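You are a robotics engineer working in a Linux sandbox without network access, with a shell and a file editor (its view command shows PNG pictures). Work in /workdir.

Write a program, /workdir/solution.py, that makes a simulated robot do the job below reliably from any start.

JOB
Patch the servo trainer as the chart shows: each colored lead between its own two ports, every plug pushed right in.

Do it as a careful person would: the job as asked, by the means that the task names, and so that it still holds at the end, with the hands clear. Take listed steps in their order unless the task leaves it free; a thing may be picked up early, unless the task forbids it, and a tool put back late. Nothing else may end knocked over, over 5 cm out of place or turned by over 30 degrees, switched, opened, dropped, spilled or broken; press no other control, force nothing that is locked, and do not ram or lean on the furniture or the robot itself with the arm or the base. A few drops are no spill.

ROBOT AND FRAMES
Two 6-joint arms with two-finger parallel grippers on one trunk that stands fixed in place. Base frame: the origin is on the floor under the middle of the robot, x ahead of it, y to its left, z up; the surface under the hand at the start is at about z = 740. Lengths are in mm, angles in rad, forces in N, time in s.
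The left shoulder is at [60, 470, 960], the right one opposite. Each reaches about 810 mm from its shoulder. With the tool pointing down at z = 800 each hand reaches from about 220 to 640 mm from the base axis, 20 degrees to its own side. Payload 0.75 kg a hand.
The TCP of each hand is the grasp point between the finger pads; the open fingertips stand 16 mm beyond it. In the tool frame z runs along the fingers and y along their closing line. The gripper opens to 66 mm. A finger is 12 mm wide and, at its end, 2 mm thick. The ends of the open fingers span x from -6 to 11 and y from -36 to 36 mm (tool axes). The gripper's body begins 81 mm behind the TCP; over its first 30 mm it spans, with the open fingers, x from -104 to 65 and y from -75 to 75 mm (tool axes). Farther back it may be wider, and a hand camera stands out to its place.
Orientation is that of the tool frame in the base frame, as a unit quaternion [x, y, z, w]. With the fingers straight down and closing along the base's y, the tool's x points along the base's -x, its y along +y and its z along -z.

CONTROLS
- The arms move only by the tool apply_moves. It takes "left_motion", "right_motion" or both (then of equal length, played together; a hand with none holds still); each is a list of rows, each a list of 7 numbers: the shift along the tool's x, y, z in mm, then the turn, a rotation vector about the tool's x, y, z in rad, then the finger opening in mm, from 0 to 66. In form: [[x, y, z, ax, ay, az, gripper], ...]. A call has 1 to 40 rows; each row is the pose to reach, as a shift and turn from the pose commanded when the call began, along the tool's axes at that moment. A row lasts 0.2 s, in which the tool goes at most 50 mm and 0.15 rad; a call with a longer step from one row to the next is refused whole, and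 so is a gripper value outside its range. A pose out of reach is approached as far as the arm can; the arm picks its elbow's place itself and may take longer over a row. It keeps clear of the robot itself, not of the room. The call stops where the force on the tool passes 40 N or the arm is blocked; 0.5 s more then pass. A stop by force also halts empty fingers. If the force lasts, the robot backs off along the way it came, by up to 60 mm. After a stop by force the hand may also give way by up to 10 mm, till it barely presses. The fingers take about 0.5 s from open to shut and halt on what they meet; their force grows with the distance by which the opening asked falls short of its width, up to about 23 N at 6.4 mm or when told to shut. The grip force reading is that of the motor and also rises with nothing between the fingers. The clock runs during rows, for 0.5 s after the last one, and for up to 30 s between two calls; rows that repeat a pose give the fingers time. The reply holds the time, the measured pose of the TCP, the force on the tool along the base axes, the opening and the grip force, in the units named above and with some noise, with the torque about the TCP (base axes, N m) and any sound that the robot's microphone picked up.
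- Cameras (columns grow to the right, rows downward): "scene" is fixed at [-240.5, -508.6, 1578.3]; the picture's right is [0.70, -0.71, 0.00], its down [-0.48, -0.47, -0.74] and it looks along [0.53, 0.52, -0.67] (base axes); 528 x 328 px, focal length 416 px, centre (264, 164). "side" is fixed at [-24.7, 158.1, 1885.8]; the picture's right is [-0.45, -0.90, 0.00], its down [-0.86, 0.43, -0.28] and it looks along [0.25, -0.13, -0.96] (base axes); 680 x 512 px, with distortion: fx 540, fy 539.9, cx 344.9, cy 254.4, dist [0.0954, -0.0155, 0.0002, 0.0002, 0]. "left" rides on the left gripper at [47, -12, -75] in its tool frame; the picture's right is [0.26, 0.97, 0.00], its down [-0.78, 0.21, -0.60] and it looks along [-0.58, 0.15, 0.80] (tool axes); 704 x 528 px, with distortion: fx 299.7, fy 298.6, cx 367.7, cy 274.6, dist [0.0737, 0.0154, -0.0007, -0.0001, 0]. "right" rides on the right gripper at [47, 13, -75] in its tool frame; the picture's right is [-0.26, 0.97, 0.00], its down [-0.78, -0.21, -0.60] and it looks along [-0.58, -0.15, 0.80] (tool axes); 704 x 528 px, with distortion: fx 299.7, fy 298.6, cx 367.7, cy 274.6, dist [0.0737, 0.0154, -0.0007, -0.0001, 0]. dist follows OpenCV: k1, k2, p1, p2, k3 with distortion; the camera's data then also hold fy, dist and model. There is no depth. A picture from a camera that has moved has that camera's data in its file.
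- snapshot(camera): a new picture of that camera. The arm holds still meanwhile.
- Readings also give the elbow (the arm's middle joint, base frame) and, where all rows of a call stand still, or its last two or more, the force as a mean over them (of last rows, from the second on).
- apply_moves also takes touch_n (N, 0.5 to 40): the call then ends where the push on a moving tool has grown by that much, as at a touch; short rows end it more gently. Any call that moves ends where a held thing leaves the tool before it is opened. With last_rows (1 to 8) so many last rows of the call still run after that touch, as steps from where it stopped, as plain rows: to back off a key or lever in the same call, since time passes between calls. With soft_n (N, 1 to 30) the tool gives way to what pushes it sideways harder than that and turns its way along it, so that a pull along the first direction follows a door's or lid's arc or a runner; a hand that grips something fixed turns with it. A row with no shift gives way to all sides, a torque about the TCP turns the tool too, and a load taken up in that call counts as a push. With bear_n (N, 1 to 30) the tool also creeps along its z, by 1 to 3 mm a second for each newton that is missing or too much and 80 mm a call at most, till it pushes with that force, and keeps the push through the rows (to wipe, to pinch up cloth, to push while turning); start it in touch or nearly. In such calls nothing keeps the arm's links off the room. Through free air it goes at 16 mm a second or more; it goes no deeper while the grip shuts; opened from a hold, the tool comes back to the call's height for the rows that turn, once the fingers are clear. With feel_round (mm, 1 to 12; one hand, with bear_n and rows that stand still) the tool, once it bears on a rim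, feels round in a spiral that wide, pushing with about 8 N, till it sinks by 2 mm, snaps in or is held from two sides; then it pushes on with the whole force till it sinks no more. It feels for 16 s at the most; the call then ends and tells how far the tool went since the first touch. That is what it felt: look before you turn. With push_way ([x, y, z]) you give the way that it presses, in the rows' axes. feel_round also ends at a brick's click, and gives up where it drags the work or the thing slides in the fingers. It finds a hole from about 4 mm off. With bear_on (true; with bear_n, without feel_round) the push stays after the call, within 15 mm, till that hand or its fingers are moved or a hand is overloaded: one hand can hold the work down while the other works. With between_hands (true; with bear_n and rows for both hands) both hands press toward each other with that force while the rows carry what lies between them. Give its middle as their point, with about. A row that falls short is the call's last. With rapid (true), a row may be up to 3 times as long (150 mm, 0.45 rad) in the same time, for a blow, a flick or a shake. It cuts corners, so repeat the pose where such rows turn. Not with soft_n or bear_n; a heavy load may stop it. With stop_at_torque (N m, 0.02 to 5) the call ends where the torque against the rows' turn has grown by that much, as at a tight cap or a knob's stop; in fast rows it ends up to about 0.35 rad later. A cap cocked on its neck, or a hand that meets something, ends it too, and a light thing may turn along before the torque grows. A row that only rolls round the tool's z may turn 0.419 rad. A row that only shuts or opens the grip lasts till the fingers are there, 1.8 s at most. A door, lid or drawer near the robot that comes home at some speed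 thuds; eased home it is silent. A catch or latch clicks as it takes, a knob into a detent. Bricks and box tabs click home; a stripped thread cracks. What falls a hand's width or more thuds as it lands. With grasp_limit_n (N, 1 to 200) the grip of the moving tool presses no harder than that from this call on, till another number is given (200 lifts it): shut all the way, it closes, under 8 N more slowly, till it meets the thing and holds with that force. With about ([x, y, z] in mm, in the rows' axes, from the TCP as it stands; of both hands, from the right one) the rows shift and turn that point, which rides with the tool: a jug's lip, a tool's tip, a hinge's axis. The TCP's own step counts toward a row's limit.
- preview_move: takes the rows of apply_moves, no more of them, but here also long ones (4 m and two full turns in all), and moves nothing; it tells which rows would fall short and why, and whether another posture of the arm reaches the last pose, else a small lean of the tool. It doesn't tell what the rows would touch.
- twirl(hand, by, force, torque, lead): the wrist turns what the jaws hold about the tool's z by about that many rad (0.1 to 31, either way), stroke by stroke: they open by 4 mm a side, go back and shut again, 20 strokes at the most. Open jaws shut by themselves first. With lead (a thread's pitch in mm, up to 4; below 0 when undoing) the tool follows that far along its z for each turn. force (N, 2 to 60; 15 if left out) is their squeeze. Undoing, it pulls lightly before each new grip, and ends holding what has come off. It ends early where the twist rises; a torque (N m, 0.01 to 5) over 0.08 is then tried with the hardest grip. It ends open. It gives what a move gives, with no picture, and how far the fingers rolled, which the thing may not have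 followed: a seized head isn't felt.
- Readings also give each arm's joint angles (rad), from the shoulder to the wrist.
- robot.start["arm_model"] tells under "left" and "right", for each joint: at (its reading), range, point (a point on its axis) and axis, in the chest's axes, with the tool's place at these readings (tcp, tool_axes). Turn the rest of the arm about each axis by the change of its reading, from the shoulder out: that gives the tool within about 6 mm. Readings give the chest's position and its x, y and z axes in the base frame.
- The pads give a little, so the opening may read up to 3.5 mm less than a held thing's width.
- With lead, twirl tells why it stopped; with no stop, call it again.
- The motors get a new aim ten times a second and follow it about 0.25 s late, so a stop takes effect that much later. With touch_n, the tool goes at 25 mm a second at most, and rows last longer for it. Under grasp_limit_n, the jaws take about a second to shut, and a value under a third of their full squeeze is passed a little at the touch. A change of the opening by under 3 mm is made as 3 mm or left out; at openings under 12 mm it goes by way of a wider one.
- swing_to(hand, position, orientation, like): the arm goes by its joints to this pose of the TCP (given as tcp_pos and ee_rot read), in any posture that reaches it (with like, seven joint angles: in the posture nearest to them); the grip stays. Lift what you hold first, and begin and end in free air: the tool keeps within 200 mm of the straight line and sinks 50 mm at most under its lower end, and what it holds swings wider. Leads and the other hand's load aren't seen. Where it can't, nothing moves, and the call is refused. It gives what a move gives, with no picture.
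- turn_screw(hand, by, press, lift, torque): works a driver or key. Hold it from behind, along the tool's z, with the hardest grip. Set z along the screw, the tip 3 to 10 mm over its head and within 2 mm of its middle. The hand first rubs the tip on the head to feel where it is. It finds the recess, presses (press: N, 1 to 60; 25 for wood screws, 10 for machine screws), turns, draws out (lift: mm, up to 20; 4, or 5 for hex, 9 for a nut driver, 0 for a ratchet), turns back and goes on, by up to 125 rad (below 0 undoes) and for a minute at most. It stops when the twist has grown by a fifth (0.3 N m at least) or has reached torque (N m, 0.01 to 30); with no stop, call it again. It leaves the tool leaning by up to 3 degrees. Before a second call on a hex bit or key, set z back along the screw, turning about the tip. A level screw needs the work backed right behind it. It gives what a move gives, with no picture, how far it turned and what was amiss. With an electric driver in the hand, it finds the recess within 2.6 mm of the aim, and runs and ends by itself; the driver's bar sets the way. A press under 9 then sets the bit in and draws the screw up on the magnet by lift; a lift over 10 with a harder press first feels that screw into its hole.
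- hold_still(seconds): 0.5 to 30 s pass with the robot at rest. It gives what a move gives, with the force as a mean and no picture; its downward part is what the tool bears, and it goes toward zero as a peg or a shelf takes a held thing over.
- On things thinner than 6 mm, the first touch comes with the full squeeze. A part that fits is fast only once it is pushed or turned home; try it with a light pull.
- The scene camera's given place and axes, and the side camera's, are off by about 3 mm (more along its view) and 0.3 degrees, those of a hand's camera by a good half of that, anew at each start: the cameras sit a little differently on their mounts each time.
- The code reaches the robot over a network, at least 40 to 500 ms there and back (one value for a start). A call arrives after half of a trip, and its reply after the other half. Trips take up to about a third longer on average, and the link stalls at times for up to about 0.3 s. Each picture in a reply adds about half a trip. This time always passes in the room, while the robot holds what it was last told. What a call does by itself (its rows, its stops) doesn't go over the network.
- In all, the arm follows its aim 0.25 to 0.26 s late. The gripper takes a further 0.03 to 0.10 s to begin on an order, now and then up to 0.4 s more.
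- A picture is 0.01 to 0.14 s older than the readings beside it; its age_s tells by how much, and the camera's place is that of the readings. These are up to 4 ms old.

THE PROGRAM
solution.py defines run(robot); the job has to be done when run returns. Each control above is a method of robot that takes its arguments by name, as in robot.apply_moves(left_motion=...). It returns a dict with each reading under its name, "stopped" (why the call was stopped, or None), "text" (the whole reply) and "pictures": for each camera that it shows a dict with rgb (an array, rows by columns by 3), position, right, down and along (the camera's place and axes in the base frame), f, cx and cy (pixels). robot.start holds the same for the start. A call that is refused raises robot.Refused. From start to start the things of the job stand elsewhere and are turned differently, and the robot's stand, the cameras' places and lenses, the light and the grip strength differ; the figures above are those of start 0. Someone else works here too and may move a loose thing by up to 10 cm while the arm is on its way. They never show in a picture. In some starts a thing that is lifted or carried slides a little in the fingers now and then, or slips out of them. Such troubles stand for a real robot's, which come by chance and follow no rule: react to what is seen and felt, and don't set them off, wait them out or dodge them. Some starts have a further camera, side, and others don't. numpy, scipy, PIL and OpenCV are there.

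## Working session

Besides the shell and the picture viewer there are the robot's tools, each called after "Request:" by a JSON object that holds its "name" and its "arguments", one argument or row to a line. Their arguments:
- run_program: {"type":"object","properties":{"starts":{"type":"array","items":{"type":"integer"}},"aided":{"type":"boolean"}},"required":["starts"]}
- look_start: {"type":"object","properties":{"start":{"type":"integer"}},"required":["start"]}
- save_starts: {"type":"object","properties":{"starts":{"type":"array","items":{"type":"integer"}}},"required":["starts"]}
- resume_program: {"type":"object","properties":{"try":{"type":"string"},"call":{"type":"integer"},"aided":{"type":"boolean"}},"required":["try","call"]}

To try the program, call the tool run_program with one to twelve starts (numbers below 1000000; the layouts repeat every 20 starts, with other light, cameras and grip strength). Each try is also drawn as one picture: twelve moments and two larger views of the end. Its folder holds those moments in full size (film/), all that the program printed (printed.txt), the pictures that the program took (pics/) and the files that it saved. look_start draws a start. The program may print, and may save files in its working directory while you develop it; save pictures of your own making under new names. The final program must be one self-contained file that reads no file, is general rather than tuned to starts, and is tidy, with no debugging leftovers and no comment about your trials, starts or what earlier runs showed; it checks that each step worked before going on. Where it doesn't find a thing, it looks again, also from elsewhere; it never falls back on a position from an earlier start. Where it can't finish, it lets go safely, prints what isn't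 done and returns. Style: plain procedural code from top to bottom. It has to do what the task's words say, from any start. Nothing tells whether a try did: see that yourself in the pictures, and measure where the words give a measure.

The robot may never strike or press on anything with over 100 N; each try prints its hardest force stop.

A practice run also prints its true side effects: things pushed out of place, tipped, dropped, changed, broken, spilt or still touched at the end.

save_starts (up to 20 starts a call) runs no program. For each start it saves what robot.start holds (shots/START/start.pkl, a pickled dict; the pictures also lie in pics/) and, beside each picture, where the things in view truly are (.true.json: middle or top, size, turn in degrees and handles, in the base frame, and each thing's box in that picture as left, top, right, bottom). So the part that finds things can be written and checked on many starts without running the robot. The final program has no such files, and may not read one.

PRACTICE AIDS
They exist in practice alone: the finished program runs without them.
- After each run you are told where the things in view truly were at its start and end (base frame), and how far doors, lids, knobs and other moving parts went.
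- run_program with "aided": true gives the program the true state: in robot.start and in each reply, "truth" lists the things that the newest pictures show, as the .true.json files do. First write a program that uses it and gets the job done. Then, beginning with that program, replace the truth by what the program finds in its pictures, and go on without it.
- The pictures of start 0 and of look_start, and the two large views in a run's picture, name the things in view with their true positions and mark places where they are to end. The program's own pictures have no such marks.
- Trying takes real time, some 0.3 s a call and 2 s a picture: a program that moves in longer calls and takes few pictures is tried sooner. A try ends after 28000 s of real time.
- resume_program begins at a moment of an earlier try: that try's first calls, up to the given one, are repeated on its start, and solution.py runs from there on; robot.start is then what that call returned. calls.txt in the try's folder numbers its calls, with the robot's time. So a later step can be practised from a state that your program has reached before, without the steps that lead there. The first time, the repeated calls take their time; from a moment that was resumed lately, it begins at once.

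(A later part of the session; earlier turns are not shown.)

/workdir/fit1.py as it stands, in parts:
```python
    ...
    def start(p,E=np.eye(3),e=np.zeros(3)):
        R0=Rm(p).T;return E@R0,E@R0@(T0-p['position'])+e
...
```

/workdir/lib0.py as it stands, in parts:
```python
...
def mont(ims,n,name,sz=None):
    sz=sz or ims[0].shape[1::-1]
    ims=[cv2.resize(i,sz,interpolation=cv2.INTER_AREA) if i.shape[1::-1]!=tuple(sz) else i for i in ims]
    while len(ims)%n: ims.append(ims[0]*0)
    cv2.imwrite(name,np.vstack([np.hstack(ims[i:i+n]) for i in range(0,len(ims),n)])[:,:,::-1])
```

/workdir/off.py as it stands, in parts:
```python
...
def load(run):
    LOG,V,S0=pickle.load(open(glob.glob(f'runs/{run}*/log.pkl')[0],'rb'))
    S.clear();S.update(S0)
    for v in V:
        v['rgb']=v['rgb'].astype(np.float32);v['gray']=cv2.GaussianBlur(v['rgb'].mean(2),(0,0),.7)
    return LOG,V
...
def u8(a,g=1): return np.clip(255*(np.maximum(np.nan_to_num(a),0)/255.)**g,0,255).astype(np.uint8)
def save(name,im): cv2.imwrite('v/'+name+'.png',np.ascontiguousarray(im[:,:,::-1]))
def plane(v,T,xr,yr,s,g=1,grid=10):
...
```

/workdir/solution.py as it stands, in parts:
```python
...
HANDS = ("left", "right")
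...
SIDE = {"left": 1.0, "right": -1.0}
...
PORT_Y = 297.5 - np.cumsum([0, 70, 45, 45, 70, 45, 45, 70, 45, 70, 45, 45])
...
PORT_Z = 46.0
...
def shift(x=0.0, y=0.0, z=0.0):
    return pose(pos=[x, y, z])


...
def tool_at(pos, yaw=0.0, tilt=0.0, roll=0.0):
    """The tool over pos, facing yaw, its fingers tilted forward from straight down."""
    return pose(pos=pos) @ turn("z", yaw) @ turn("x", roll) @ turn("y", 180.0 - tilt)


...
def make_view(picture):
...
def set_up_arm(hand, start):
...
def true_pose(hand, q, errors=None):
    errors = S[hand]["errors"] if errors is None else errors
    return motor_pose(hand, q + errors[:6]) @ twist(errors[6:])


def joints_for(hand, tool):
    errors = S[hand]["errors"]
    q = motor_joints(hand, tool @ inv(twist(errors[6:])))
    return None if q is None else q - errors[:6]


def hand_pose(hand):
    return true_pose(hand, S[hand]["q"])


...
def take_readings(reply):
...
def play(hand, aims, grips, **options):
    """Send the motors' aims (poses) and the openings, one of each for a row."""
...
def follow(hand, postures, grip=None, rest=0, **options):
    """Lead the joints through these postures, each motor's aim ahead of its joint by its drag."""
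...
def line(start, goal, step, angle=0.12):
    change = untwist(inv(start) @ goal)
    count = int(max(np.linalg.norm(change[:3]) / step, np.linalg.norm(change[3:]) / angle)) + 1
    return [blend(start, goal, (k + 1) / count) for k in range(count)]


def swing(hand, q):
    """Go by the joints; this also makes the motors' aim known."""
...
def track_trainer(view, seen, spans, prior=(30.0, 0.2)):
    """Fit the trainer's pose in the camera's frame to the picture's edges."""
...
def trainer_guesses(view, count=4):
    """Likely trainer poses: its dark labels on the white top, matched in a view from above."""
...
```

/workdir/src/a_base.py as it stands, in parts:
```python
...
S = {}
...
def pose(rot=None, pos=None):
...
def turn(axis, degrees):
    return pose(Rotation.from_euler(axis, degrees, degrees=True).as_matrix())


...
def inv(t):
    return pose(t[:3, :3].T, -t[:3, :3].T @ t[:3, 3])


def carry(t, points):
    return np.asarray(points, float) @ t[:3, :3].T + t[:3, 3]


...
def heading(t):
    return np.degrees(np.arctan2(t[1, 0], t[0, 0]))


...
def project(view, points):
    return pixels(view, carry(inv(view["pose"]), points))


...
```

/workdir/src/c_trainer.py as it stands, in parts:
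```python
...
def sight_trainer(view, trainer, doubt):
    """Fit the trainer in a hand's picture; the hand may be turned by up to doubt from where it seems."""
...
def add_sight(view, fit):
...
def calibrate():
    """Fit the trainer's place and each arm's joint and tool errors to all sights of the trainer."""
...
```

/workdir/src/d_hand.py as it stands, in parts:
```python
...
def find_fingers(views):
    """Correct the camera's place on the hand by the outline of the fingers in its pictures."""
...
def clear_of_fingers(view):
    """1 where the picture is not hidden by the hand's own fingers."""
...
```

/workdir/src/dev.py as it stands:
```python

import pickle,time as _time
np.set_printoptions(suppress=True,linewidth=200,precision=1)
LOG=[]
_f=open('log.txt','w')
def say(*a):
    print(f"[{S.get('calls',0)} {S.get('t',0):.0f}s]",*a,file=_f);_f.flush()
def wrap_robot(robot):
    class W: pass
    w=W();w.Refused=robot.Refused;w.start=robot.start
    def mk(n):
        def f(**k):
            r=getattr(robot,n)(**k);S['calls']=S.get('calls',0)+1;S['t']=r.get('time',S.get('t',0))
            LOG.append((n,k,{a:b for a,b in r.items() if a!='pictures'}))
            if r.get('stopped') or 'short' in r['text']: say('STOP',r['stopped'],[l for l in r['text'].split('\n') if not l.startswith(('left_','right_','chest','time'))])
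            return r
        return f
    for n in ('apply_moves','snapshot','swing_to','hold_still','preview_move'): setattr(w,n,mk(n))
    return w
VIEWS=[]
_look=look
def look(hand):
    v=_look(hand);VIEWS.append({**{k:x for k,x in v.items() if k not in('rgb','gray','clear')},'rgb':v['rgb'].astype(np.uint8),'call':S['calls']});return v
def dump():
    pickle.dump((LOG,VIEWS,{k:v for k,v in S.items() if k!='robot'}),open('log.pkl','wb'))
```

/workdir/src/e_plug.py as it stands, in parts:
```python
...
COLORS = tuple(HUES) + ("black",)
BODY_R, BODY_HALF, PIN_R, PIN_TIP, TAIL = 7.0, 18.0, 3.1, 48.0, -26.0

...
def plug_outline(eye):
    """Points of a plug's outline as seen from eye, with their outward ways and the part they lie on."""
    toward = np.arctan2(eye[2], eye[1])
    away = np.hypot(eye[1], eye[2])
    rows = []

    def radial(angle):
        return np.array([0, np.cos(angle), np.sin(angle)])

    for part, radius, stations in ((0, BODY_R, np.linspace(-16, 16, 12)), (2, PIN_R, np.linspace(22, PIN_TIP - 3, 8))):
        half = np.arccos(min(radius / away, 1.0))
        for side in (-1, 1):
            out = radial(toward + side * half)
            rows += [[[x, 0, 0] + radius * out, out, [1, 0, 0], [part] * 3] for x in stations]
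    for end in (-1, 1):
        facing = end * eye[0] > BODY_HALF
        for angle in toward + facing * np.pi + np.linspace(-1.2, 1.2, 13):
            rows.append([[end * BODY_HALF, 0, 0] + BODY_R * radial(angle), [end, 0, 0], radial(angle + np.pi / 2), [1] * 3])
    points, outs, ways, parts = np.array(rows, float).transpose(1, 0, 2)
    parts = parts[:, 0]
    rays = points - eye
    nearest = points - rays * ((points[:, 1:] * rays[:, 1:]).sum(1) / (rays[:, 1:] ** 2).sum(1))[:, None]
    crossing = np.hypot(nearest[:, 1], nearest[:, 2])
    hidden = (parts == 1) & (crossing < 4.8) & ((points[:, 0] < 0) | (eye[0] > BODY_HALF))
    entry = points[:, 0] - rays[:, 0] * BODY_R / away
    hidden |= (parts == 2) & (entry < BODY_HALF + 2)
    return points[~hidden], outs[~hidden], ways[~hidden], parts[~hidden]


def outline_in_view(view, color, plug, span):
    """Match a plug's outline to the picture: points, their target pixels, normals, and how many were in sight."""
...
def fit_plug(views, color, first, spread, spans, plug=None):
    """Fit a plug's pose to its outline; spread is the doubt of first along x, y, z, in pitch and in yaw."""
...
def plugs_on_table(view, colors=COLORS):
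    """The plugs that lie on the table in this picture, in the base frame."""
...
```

View /workdir/v/a.png

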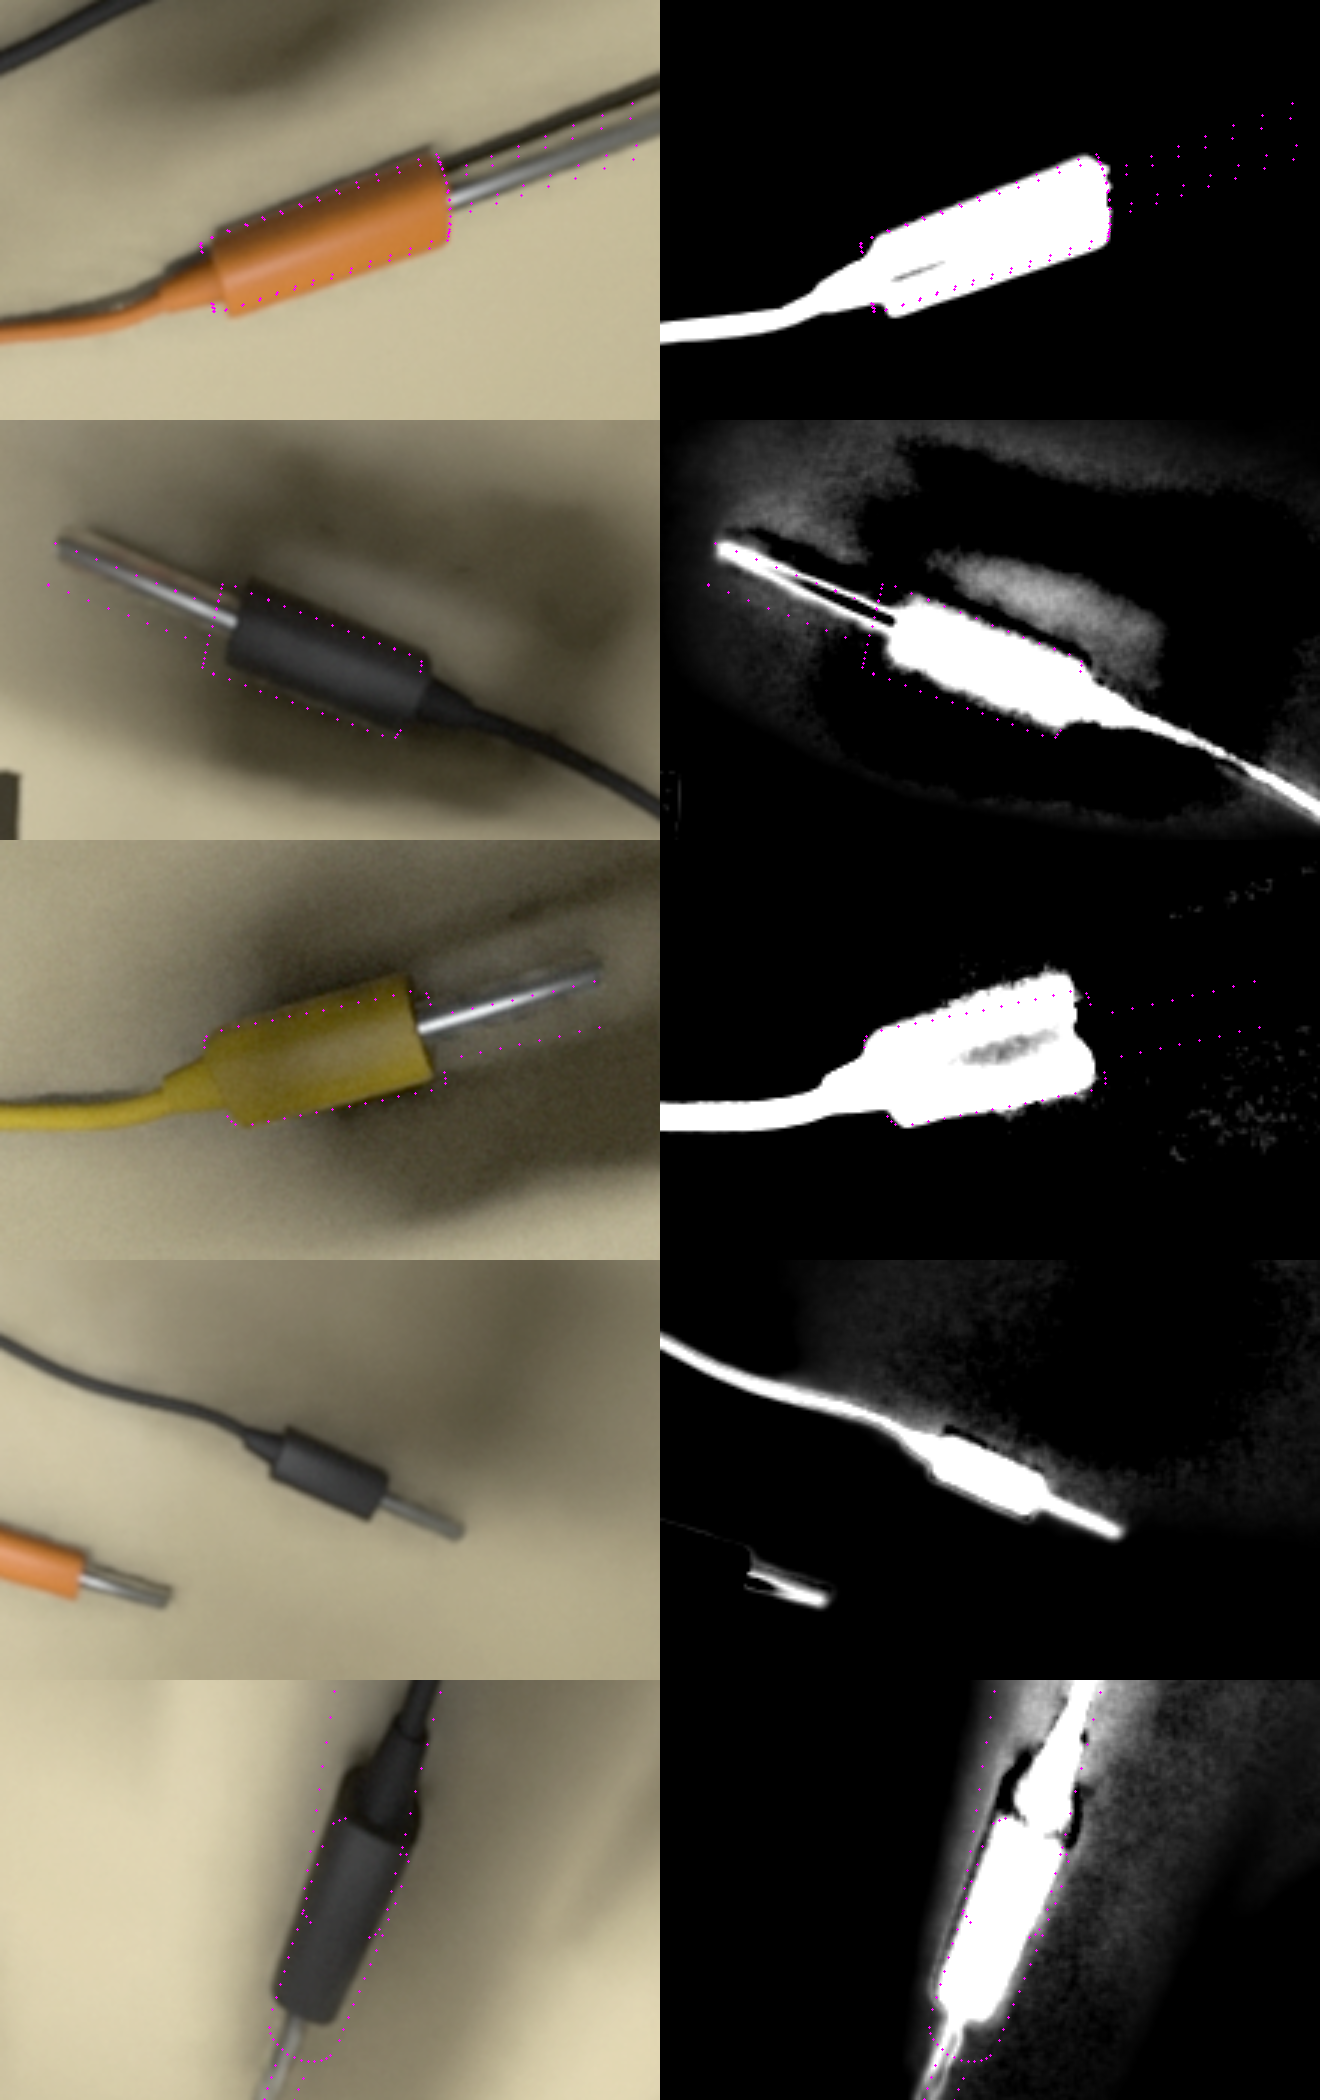

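```bash
cd /workdir && cat > t10.py <<'E'
exec(open('off.py').read())
S0,V,A=pickle.load(open('c4.pkl','rb'));S.update(S0)
ims=[]
for k,p,yaw in ((6,[326,108,747.7],-93),(15,[314,-127,747.7],88),(4,[392,315,747.7],90)):
    ims.append(plane(V[k],pose(pos=p)@turn('z',yaw),(-50,60),(-16,16),.07,.7,5))
save('a',np.vstack(ims))
E
python t10.py
```

```text
(no output)
```

View /workdir/v/a.png

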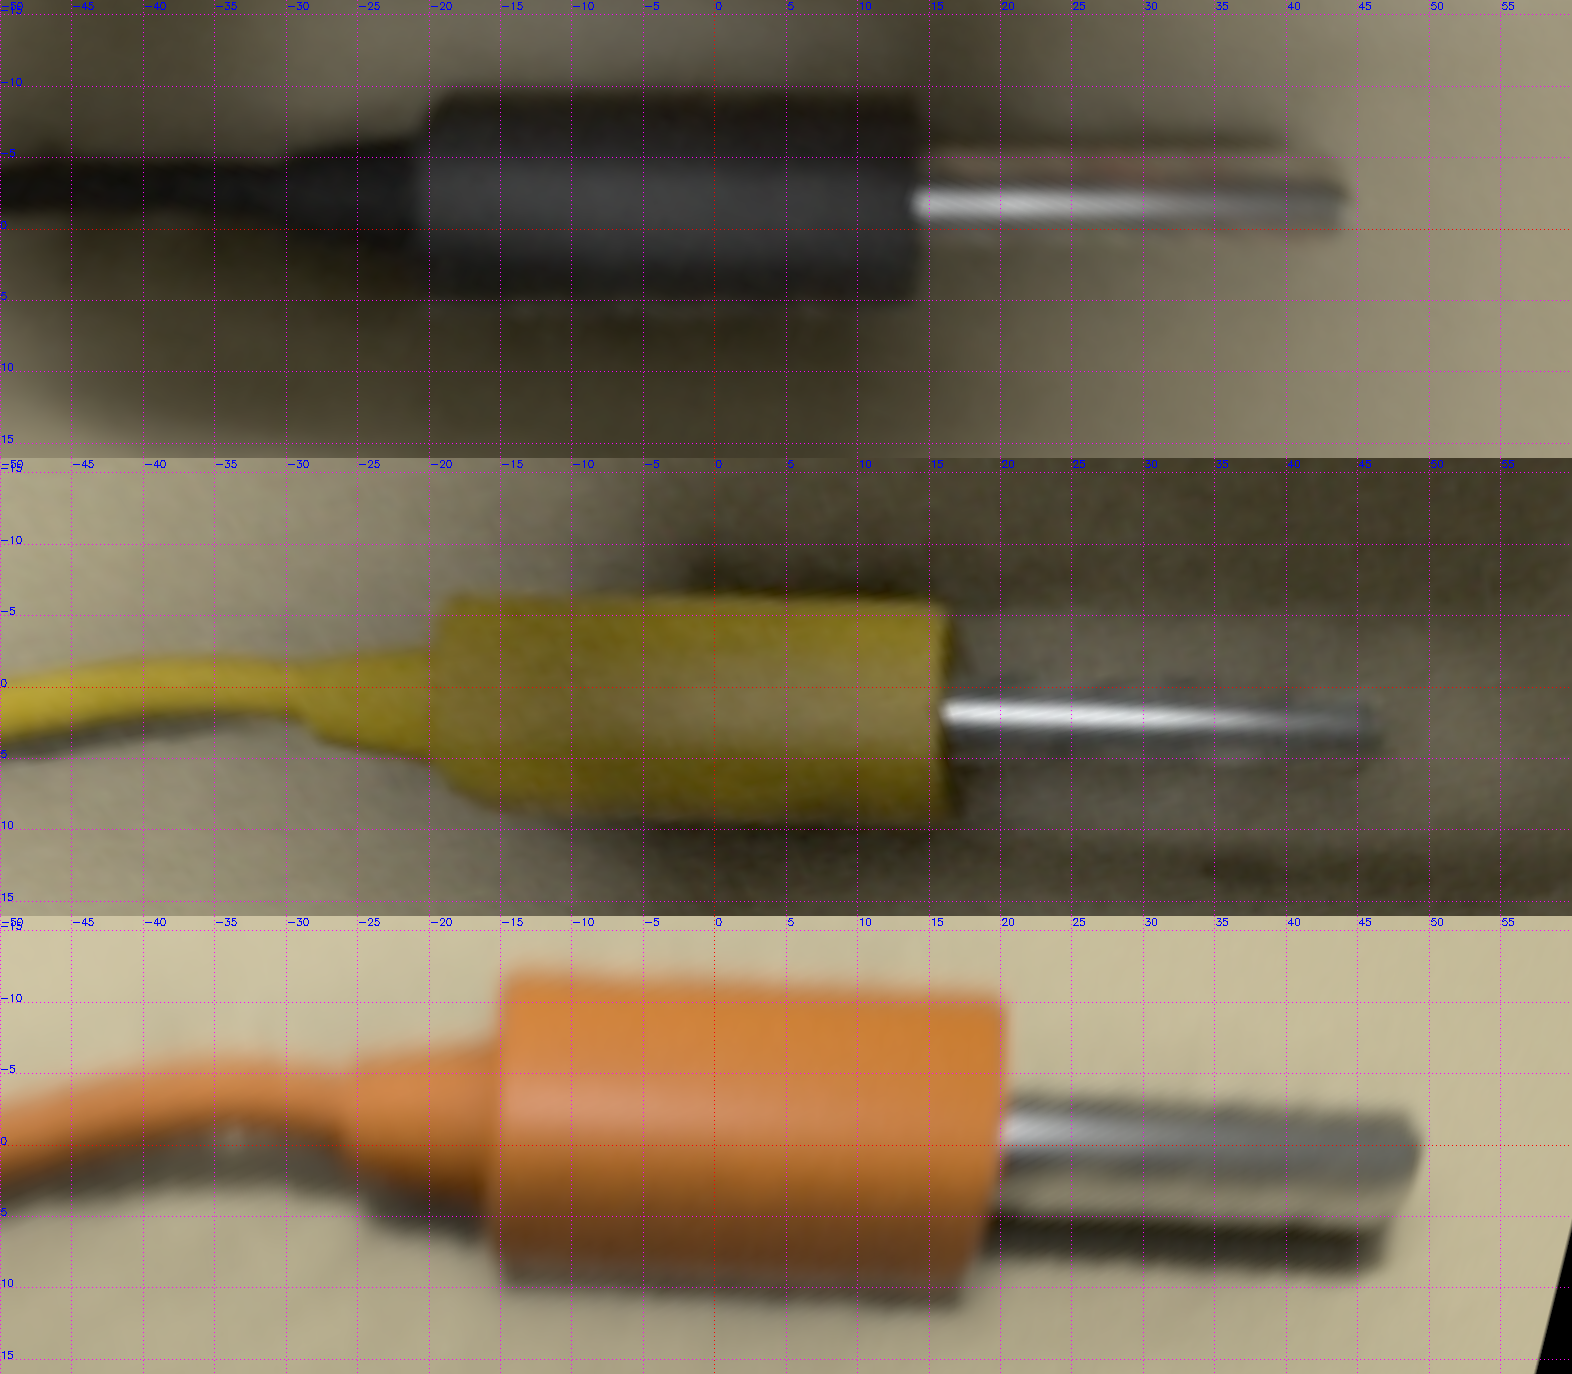

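```bash
cd /workdir && sed -i 's/= 7.0, 18.0, 3.1, 48.0, -26.0/= 7.0, 17.0, 3.0, 47.0, -27.0/; s/np.linspace(-16, 16, 12)/np.linspace(-15, 15, 12)/' src/e_plug.py && python t9.py
```

```text
4
orange [393.04 317.02 747.7 ] [391.9  316.57 748.33] 24 0.5581395348837209 1.0
orange [393.08 312.52 747.7 ] [391.19 316.5  748.42] 29 0.6744186046511628 1.0
6
black [325.46 110.99 747.7 ] [325.4  110.9  749.06] 20 0.46511627906976744 -0.8402425
black [325.47 109.49 747.7 ] [325.65 110.86 748.13] 20 0.46511627906976744 -0.8122408
15
yellow [ 313.59 -127.11  747.7 ] [ 313.48 -128.06  746.66] 21 0.5833333333333334 1.0
yellow [ 313.59 -127.11  747.7 ] [ 313.48 -128.06  746.66] 21 0.5833333333333334 1.0
8
black [278.64 594.38 747.7 ] [273.87 596.41 747.73] 13 0.40625 1.0
black [328.14 594.72 747.7 ] [325.75 596.98 747.82] 13 0.3611111111111111 -0.15
black [344.64 594.83 747.7 ] [341.34 597.11 747.87] 14 0.32558139534883723 0.0
black [358.14 594.92 747.7 ] [356.14 597.26 747.89] 14 0.32558139534883723 0.0
black [386.64 595.12 747.7 ] [385.95 597.69 747.85] 15 0.3488372093023256 0.15
black [389.64 595.14 747.7 ] [388.96 597.71 747.85] 14 0.32558139534883723 0.25
black [437.63 596.97 747.7 ] [435.38 598.26 747.85] 15 0.42857142857142855 1.0
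black [449.55 607.55 747.7 ] [449.91 609.45 747.76] 6 0.25 -1.6817058
21
black [256.33 -89.19 747.7 ] [249.71 -90.86 747.81] 12 0.6 0.33889738
black [324.01 103.28 747.7 ] [324.99 102.4  747.25] 15 0.3488372093023256 -0.8347318
black [324.01 103.28 747.7 ] [324.99 102.4  747.25] 15 0.3488372093023256 -0.8347318
black [323.88 122.78 747.7 ] [322.13 126.65 747.65] 10 0.3333333333333333 0.24019483
black [310.39 -97.82 747.7 ] [306.21 -87.26 747.22] 8 0.2222222222222222 0.062470496
```

View /workdir/v/a.png

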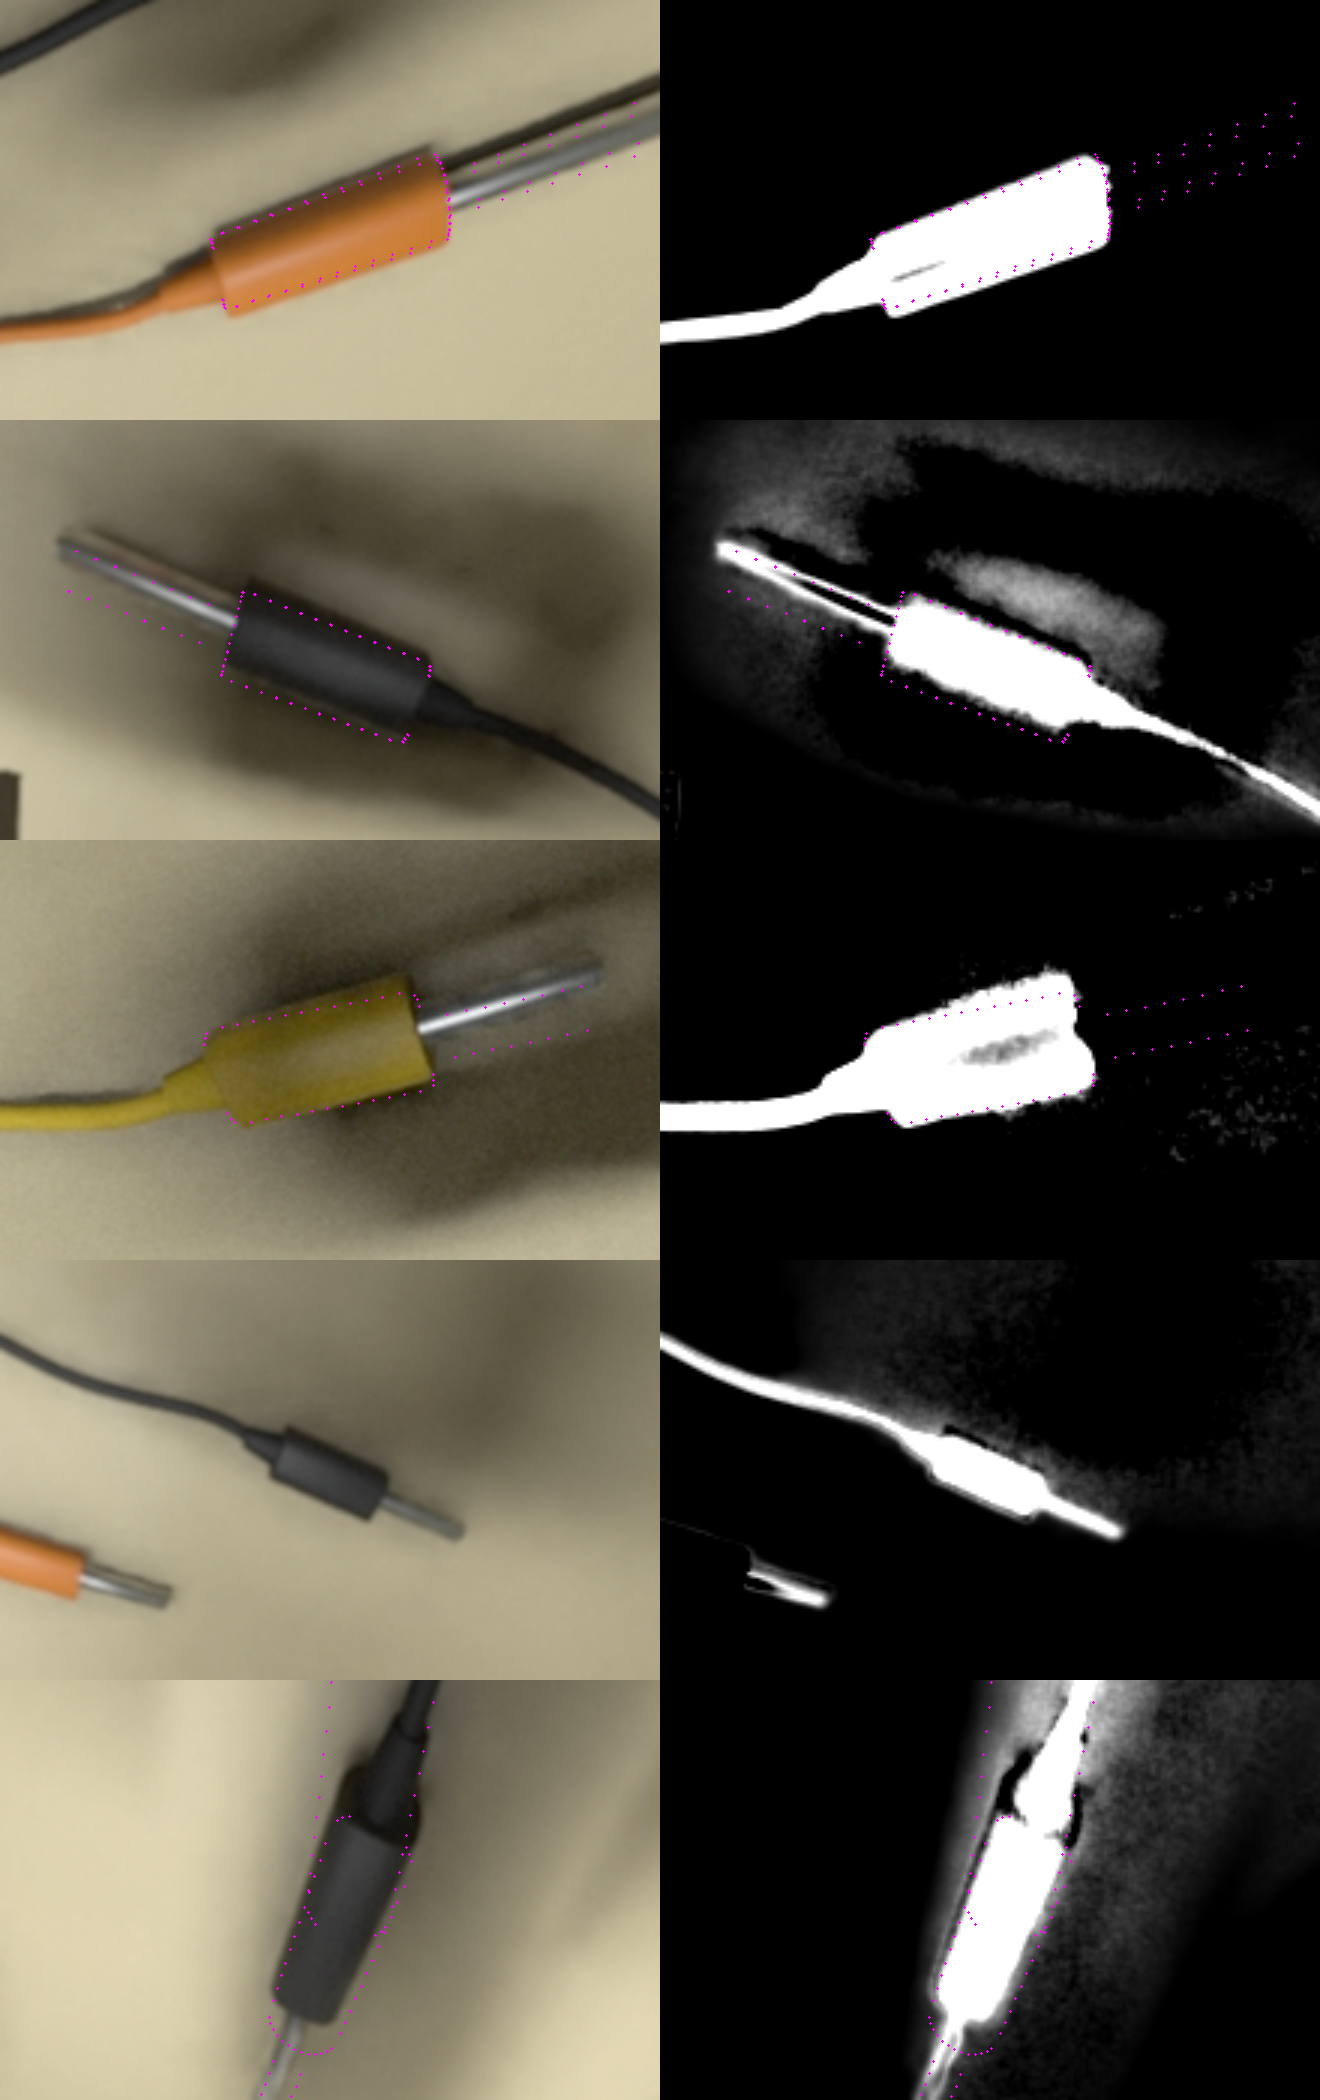

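```bash
cd /workdir && cat > t11.py <<'E'
exec(open('off.py').read())
S0,V,A=pickle.load(open('c4.pkl','rb'));S.update(S0)
for k,c,p,yaw in ((6,'black',[326,111,747.7],-93),(15,'yellow',[313,-128,747.7],88),(4,'orange',[392,317,747.7],90)):
    v=V[k];P=pose(pos=p)@turn('z',yaw);print(c,(inv(P)@v['pose'])[:3,3])
    for it,sp in enumerate((11,7,4,4,3,2)):
        pts,tg,n,parts,cnt=outline_in_view(v,c,P,sp)
        off=((tg-project(v,carry(P,pts)))*n).sum(1)
        print(sp,P[:3,3],round(heading(P),1),off[parts==0].round(1)[::2],off[parts==1].round(1)[::3],off[parts==2].round(1)[::3])
        P=fit_plug([v],c,P,(10,10,1.5,.03,.3),(sp,))['pose']
E
python t11.py
```

```text
black [ 19.51 -50.05 167.18]
11 [326.  111.  747.7] -93.0 [-5.8 -6.6 -5.  -5.6 -4.8 -5.9  1.3  1.4  0.9 -0.4  0.7 -1. ] [-8.5  3.1 -1.5 -2.5] []
7 [325.78 112.03 744.54] -91.2 [-2.9 -3.5 -2.  -2.8 -1.1 -4.1 -1.6 -1.3 -1.4 -2.2 -1.4 -0.9] [-3.3 -1.9  0.2  0. ] []
4 [326.73 111.65 741.03] -91.2 [-2.  -3.  -2.  -2.9 -2.3 -2.2 -1.6 -0.8 -1.6 -1.9 -1.1 -1. ] [-1.2 -0.1 -0.9  1.9  1.9 -0.5] []
4 [327.54 111.52 739.17] -91.0 [-2.  -2.9 -2.4 -2.9 -2.5 -2.6 -0.6 -0.1 -0.8 -1.5 -0.7 -0.4] [-0.6  0.4 -1.8  1.6 -2.5] []
3 [327.9  111.89 737.61] -90.7 [-0.5 -0.9 -1.5 -1.9 -1.5 -0.8 -0.2 -1.  -1.4 -0.5 -0.2] [-0.4  2.8  1.6  2.5 -0.4  1.9] [-2.2 -1.8 -1.4]
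2 [328.24 111.8  736.87] -89.9 [-0.3 -2.2 -1.  -0.3 -0.1 -0.6  0.6 -0.7] [-0.1  3.2 -0.7  1.2  1.5] [-1.3 -0.6  0.1]
yellow [ 45.7   41.31 162.79]
11 [ 313.  -128.   747.7] 88.0 [1.  1.6 2.9 4.1 5.4 4.6 0.6 0.  0.6 2.1 1.5 2. ] [-1.2 -1.4  0.8  1.9] []
7 [ 312.21 -126.98  749.26] 89.0 [0.2 0.6 1.6 3.  3.4 2.8 0.5 0.7 1.5 3.  2.6 3.6] [-1.5 -0.5 -0.5 -1.4] []
4 [ 311.95 -126.85  749.9 ] 90.0 [0.5 0.6 1.5 2.6 2.4 2.  0.1 0.6 1.6 3.2 3.  3.5] [-1.2 -0.6 -0.5 -0.9] []
4 [ 311.66 -126.86  749.79] 91.4 [0.6 0.5 1.1 1.5 2.1 0.5 0.2 1.  2.1 3.7] [-1.1 -0.5 -0.4 -0.4] []
3 [ 311.54 -127.01  749.4 ] 92.3 [ 1.3  1.4  0.7  0.  -0.5 -1.3 -0.2  1.2  1.4] [-0.5 -0.4 -0.   0.5] [-2.2 -1.4 -0.7]
2 [ 311.65 -127.03  749.01] 92.7 [ 1.7  1.6  0.9 -0.  -0.9 -1.5  0.5] [-0.  -0.1 -0.1  0.5] [-1.8 -0.8  0. ]
orange [-21.86 126.41 160.62]
11 [392.  317.  747.7] 90.0 [-0.7  0.   0.2  0.9  1.   1.6  3.7  3.5  3.4  3.   2.7  2.5] [ 0.9  0.5 -1.4 -0.5 -1.6 -0.5] []
7 [391.33 316.47 749.46] 91.4 [0.9 1.  1.5 1.5 1.9 1.9 2.4 2.1 2.  1.8 1.7 1.8] [ 0.   2.1 -0.7  1.9 -0.9 -0.5 -0. ] []
4 [389.98 316.05 751.19] 92.0 [0.8 1.1 1.2 1.5 1.6 1.7 2.1 1.9 1.7 1.6 1.6 1.8] [-1.4 -0.3 -0.8  2.1 -0.8 -0.5 -0.1] []
4 [389.44 315.89 751.77] 91.4 [0.3 0.9 1.  1.4 1.5 1.6 2.3 1.9 1.8 1.6 1.6 1.7] [-1.1  1.  -0.8  2.  -0.9 -0.5 -0. ] []
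3 [388.87 315.77 752.42] 92.6 [0.5 1.  1.  1.2 1.3 1.3 1.8 1.7 1.9 1.7 1.7 1.7] [-1.7 -1.3 -0.9  2.1 -0.1 -0.5 -0.3] [ 0.9  0.8  1.1 -0.1 -0.4 -0.6]
2 [389.35 315.88 751.52] 92.3 [0.2 0.8 0.6 0.9 0.9 0.8] [-1.6 -1.  -1.2  0.3 -0.2 -0.3] [0.4 0.2 0.3 0.5 0.3 0.2]
```

```bash
cd /workdir && python - <<'E'
import pickle
s=pickle.load(open('shots/3/start.pkl','rb'))
print(s['arm_model']['left']['range'],s['arm_model']['right']['range']);print(s.keys())
for n in range(20):
    s=pickle.load(open(f'shots/{n}/start.pkl','rb'));print(n,s['left_tcp_pos'],s['right_tcp_pos'],list(s['pictures']))
E
cat > src/x2.py <<'E'
def rough_trainer(pictures):
    fits=[]
    for name in ("side","scene"):
        if name in pictures:
            view=make_view(pictures[name])
            for guess in trainer_guesses(view):
                fits.append((track_trainer(view,inv(view["pose"])@guess,(3,2,2),(5,.005))["hits"],guess))
    return max(fits,key=lambda f:f[0])[1]
def go(hand,T,step=35,**k):
    qs=[joints_for(hand,t) for t in line(hand_pose(hand),T,step)]
    ok=follow(hand,qs,**k)
    say(hand,T[:3,3],'err',hand_pose(hand)[:3,3]-T[:3,3],((S[hand]['q']-qs[-1])*1000).round(),'F',S[hand]['force'],'open',S[hand]['opening']);return ok
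def startup(robot):
    S['robot']=wrap_robot(robot)
    for h in HANDS: set_up_arm(h,robot.start)
    take_readings(robot.start);S['sights']=[]
    S['trainer']=rough_trainer(robot.start['pictures']);say(S['trainer'][:3,3])
    for h in HANDS: swing(h,joints_for(h,tool_at([300,SIDE[h]*350,1020],0,20)))
    for h in HANDS:
        s=SIDE[h];vs=[]
        for p,y,t,r in (([310,150,1000],-15,40,0),([330,120,1000],0,65,0),([380,100,920],-30,40,0),([400,150,860],15,35,0),([330,250,850],-45,20,0),([380,330,880],-60,30,0),([330,100,840],0,5,0),([400,60,860],40,35,0),([330,350,980],0,10,0)):
            go(h,tool_at([p[0],s*p[1],p[2]],s*y,t,s*r),rest=1);vs.append(look(h))
        say(find_fingers(vs))
        for v in vs:
            v['pose']=true_pose(h,v['q'])@S[h]['mount'];v['clear']=clear_of_fingers(v)
            n=sum(x['hand']==h for x in S['sights']);f=sight_trainer(v,S['trainer'],.13 if n==0 else .05 if n<5 else 0)
            if add_sight(v,f):m=calibrate()
            say(f['hits'],f['share'])
        say(m,S['trainer'][:3,3],heading(S['trainer']))
def run(robot):
    try:
        startup(robot)
        h='left'
        go(h,tool_at([270,300,930],0,-5),rest=1);v=look(h)
        P=[p for p in plugs_on_table(v,['red'])];say([(p['pose'][:3,3],heading(p['pose']),p['share']) for p in P])
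        p=max(P,key=lambda p:p['pose'][1,3])['pose']
        def grasp(p,up,tilt=25): return tool_at(carry(p,[0,0,0])+[0,0,up],heading(p),tilt)@shift(-2,0,-9.5)
        go(h,grasp(p,45),grip=40,rest=2);v=look(h)
        P=[p for p in plugs_on_table(v,['red'])];say([(p['pose'][:3,3],heading(p['pose']),p['share']) for p in P])
        if P:p=P[0]['pose']
        S['plug']=p
        go('right',tool_at([330,-20,900],80,45),rest=1)
        go(h,grasp(p,15),grip=28,step=10,rest=2);look(h)
        go(h,grasp(p,2),step=4,rest=2);look(h);look('right')
        play(h,[S[h]['aim']]*5,[0]*5);say(S[h]['opening'],LOG[-1][2]['text']);look(h)
        S['held']=inv(hand_pose(h))@p
        go(h,grasp(p,43),step=10,rest=1);look(h);look('right')
        port=S['trainer']@shift(0,PORT_Y[0],PORT_Z)
        go(h,port@shift(-47-40,0,0)@inv(S['held']),step=20,rest=1);look(h);look('right')
        go(h,port@shift(-47-6,0,0)@inv(S['held']),step=8,rest=1);look(h);look('right')
    finally: dump()
E
cat src/[a-e]_*.py src/dev.py src/x2.py > solution.py
```

```text
[[-3.05433, 3.05433], [-1.81514, 1.22173], [0.0, 0.0], [0.03491, 3.10669], [-3.05433, 3.05433], [-1.8326, 2.19911], [-3.05433, 3.05433]] [[-3.05433, 3.05433], [-1.81514, 1.22173], [0.0, 0.0], [0.03491, 3.10669], [-3.05433, 3.05433], [-1.8326, 2.19911], [-3.05433, 3.05433]]
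dict_keys(['stopped', 'text', 'time', 'left_tcp_pos', 'left_ee_rot', 'left_ft_force', 'left_moment', 'left_opening', 'left_grip_force', 'left_joint angles', 'left_elbow', 'right_tcp_pos', 'right_ee_rot', 'right_ft_force', 'right_moment', 'right_opening', 'right_grip_force', 'right_joint angles', 'right_elbow', 'chest position', 'chest axes', 'pictures', 'arm_model'])
0 [331.8, 255.4, 1115.8] [339.9, -96.5, 1003.6] ['scene', 'right', 'left', 'side']
1 [393.9, 305.1, 1059.8] [346.5, -70.7, 1003.0] ['scene', 'right', 'left', 'side']
2 [297.9, 192.2, 1118.6] [342.3, -89.3, 1003.4] ['scene', 'right', 'left', 'side']
3 [279.7, 77.9, 1083.6] [317.0, -158.2, 1085.6] ['scene', 'right', 'left', 'side']
4 [303.5, 182.3, 1070.6] [350.9, -51.0, 1022.7] ['scene', 'right', 'left', 'side']
5 [280.4, 75.0, 1078.4] [330.1, -127.6, 1004.1] ['scene', 'right', 'left', 'side']
6 [301.0, 187.2, 1108.0] [326.0, -138.7, 1062.8] ['scene', 'right', 'left', 'side']
7 [423.8, 345.9, 1054.9] [351.7, -37.3, 1002.4] ['scene', 'right', 'left', 'side']
8 [287.8, 206.8, 1121.7] [275.2, -90.0, 1082.3] ['scene', 'right', 'left', 'side']
9 [325.3, 140.8, 1043.3] [338.8, -102.4, 1004.2] ['scene', 'right', 'left', 'side']
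10 [320.0, 152.4, 1064.9] [343.0, -85.9, 1003.7] ['scene', 'right', 'left', 'side']
11 [288.6, 206.1, 1129.2] [348.9, -60.0, 1030.4] ['scene', 'right', 'left', 'side']
12 [368.0, 198.7, 1030.2] [283.2, -64.0, 1050.1] ['scene', 'right', 'left', 'side']
13 [379.9, 331.5, 1062.6] [351.7, -39.1, 1003.3] ['scene', 'right', 'left', 'side']
14 [339.2, 102.4, 1039.1] [324.3, -141.9, 1004.7] ['scene', 'right', 'left', 'side']
15 [312.0, 168.7, 1093.6] [331.7, -122.4, 1003.9] ['scene', 'right', 'left', 'side']
16 [356.1, 219.2, 1041.7] [330.6, -128.3, 1027.9] ['scene', 'right', 'left', 'side']
17 [364.7, 205.3, 1005.1] [265.9, -116.7, 1089.6] ['scene', 'right', 'left', 'side']
18 [344.2, 238.4, 1081.4] [286.0, -47.6, 1071.9] ['scene', 'right', 'left', 'side']
19 [418.0, 225.8, 1003.6] [278.0, -81.6, 1056.4] ['scene', 'right', 'left', 'side']
```

Request:
{"name": "run_program", "arguments": {
  "starts": [3]
}}

```text
start 3: the program ran to its end; ended at 76 s after 59 calls; force stops 0; side effects: patch red a is still touched; picture: runs/005_start3/film.png
truly, at the start (base frame, mm): red lead middle [257.0, 199.0, 743.0]; red plug middle [262.0, 352.0, 747.0], turned 169.0 degrees; red plug middle [251.0, 46.0, 747.0], turned 7.0 degrees; yellow lead middle [311.0, -271.0, 743.0]; yellow plug middle [314.0, -118.0, 747.0], turned 169.0 degrees; yellow plug middle [309.0, -424.0, 747.0], turned 169.0 degrees; blue lead middle [249.0, -258.0, 743.0]; blue plug middle [256.0, -105.0, 747.0], turned 170.0 degrees; blue plug middle [249.0, -411.0, 747.0], turned 7.0 degrees; black lead middle [340.0, 252.0, 743.0]; black plug middle [343.0, 404.0, 747.0], turned 5.0 degrees; black plug middle [327.0, 99.0, 747.0], turned 169.0 degrees; green lead middle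 [477.0, 15.0, 743.0]; green plug middle [492.0, 278.0, 747.0], turned 167.0 degrees; green plug middle [465.0, -247.0, 747.0], turned 168.0 degrees; orange lead middle [413.0, -38.0, 743.0]
truly, at the end (base frame, mm): red lead middle [350.0, 196.0, 762.0]; red plug middle [475.0, 255.0, 787.0], turned -166.0 degrees; red plug middle [262.0, 75.0, 747.0], turned 151.0 degrees; yellow lead middle [311.0, -271.0, 743.0]; yellow plug middle [314.0, -118.0, 747.0], turned 169.0 degrees; yellow plug middle [309.0, -424.0, 747.0], turned 169.0 degrees; blue lead middle [249.0, -258.0, 743.0]; blue plug middle [256.0, -105.0, 747.0], turned 170.0 degrees; blue plug middle [249.0, -411.0, 747.0], turned 7.0 degrees; black lead middle [340.0, 252.0, 743.0]; black plug middle [343.0, 404.0, 747.0], turned 5.0 degrees; black plug middle [327.0, 99.0, 747.0], turned 169.0 degrees; green lead middle [477.0, 15.0, 743.0]; green plug middle [492.0, 278.0, 747.0], turned 167.0 degrees; green plug middle [465.0, -247.0, 747.0], turned 168.0 degrees; orange lead middle [413.0, -38.0, 743.0]
```

```bash
cd /workdir && tail -n 42 runs/005*/log.txt | cut -c1-220; cat > sh.py <<'E'
exec(open('off.py').read())
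LOG,V=load(sys.argv[1]);ks=eval(sys.argv[2]);n=int(sys.argv[3]) if len(sys.argv)>3 else 3
ims=[]
for k in ks:
    im=u8(V[k]['rgb'],.7).copy();cv2.putText(im,f"{k%len(V)} {V[k]['hand'][0]} c{V[k]['call']}",(5,25),0,.8,(255,0,255),2);ims.append(im)
w=min(704,1600//n);mont(ims,n,'v/a.png',(w,w*3//4))
E
python sh.py 005 'range(-11,0)' 3
```

```text
[38 50s] 618 0.8583333333333333
[38 50s] 108 0.9818181818181818
[38 50s] 482 0.9128787878787878
[38 50s] 241 0.8731884057971014
[38 50s] 414 0.8247011952191236
[38 50s] 562 0.8850393700787401
[38 50s] 281 0.9035369774919614
[38 50s] 309 0.8442622950819673
[38 50s] 104 0.9629629629629629
[38 50s] [3.6 2.  2.3 1.9 1.6 3.4 1.8 1.6 2.3 0.9 1.4 1.4 0.9 1.7 1.  1.3 3.1] [516.8 -37.1 740.8] 0.4846255529922271
[39 55s] left [270. 300. 930.] err [-1.1  0.4  0.8] [ 1. -5.  2.  0.  3.  0.] F [0.4 1.4 2.1] open 66.0
[40 55s] [(array([256.8, 343.8, 746.8]), np.float64(88.86461444213872), np.float64(1.0))]
[41 59s] left [256.7 341.5 801.3] err [0.2 0.4 0.5] [ 1. -2.  2. -4.  0.  5.] F [-3.4  4.8  2. ] open 40.0
[42 59s] [(array([255.3, 342.7, 748.5]), np.float64(87.89204544148281), np.float64(0.8780487804878049))]
[43 62s] right [330. -20. 900.] err [ 0.3 -0.8 -1.1] [ -0.   0.   4.  10.  -5. -10.] F [-5.1 -6.8  3.4] open 66.0
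[44 64s] left [255.2 340.5 773. ] err [ 1.3 -0.7  0.4] [-4. -2. -3.  3. -1. -5.] F [ 1.3 -2.1  3.7] open 28.1
[46 66s] left [255.2 340.5 760. ] err [0.9 0.1 0.3] [-4. -2.  1. -0. -3. -1.] F [-2.3  3.6  4.5] open 28.1
[49 68s] 12.9 time: 67.9
left_tcp_pos: [261.7, 334.4, 756.9]
left_ee_rot: [-0.652, 0.731, 0.133, 0.152]
left_ft_force: [-1.9, 3.3, 4.0]
left_mean force: [-2.5, 2.8, 3.54]
left_moment: [0.13, 0.06, 0.11]
left_opening: 12.9
left_grip_force: 33.3
left_joint angles: [0.84, 0.386, 0.0, 2.346, -0.459, 0.738, 2.69]
left_elbow: [171.8, 345.0, 1216.1]
right_tcp_pos: [345.0, -28.4, 899.6]
right_ee_rot: [-0.58, 0.715, 0.241, 0.306]
right_ft_force: [-4.5, -4.3, 1.8]
right_mean force: [-4.29, -4.85, 2.29]
right_moment: [-0.05, -0.11, -0.14]
right_opening: 66.0
right_grip_force: 0.1
right_joint angles: [0.871, 0.344, 0.0, 1.887, 1.117, 0.375, -1.45]
right_elbow: [161.1, -350.2, 1222.0]
left joints allow a turn about the tool's z of: [3.491, -0.349]
chest position: [0.2, 0.1, 959.9]
chest axes: [[1.0, 0.0, 0.0], [0.0, 1.0, 0.0], [0.0, 0.0, 1.0]]
[51 70s] left [255.2 340.5 801. ] err [-0.1 -0.4  0.1] [-1. -3.  2.  2. -5.  1.] F [-0.4  0.8 -8.6] open 12.9
[54 74s] left [426.6 257.3 802.7] err [-0.8  0.1 -0. ] [ 1. -2.  4. -2. -3.  6.] F [-8.   4.4  3.3] open 12.9
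[57 76s] left [460.6 257.6 802.7] err [-1.   0.1 -0.8] [-1.  1.  0. 12.  1. -7.] F [-6.7  5.4  2.2] open 12.9
```

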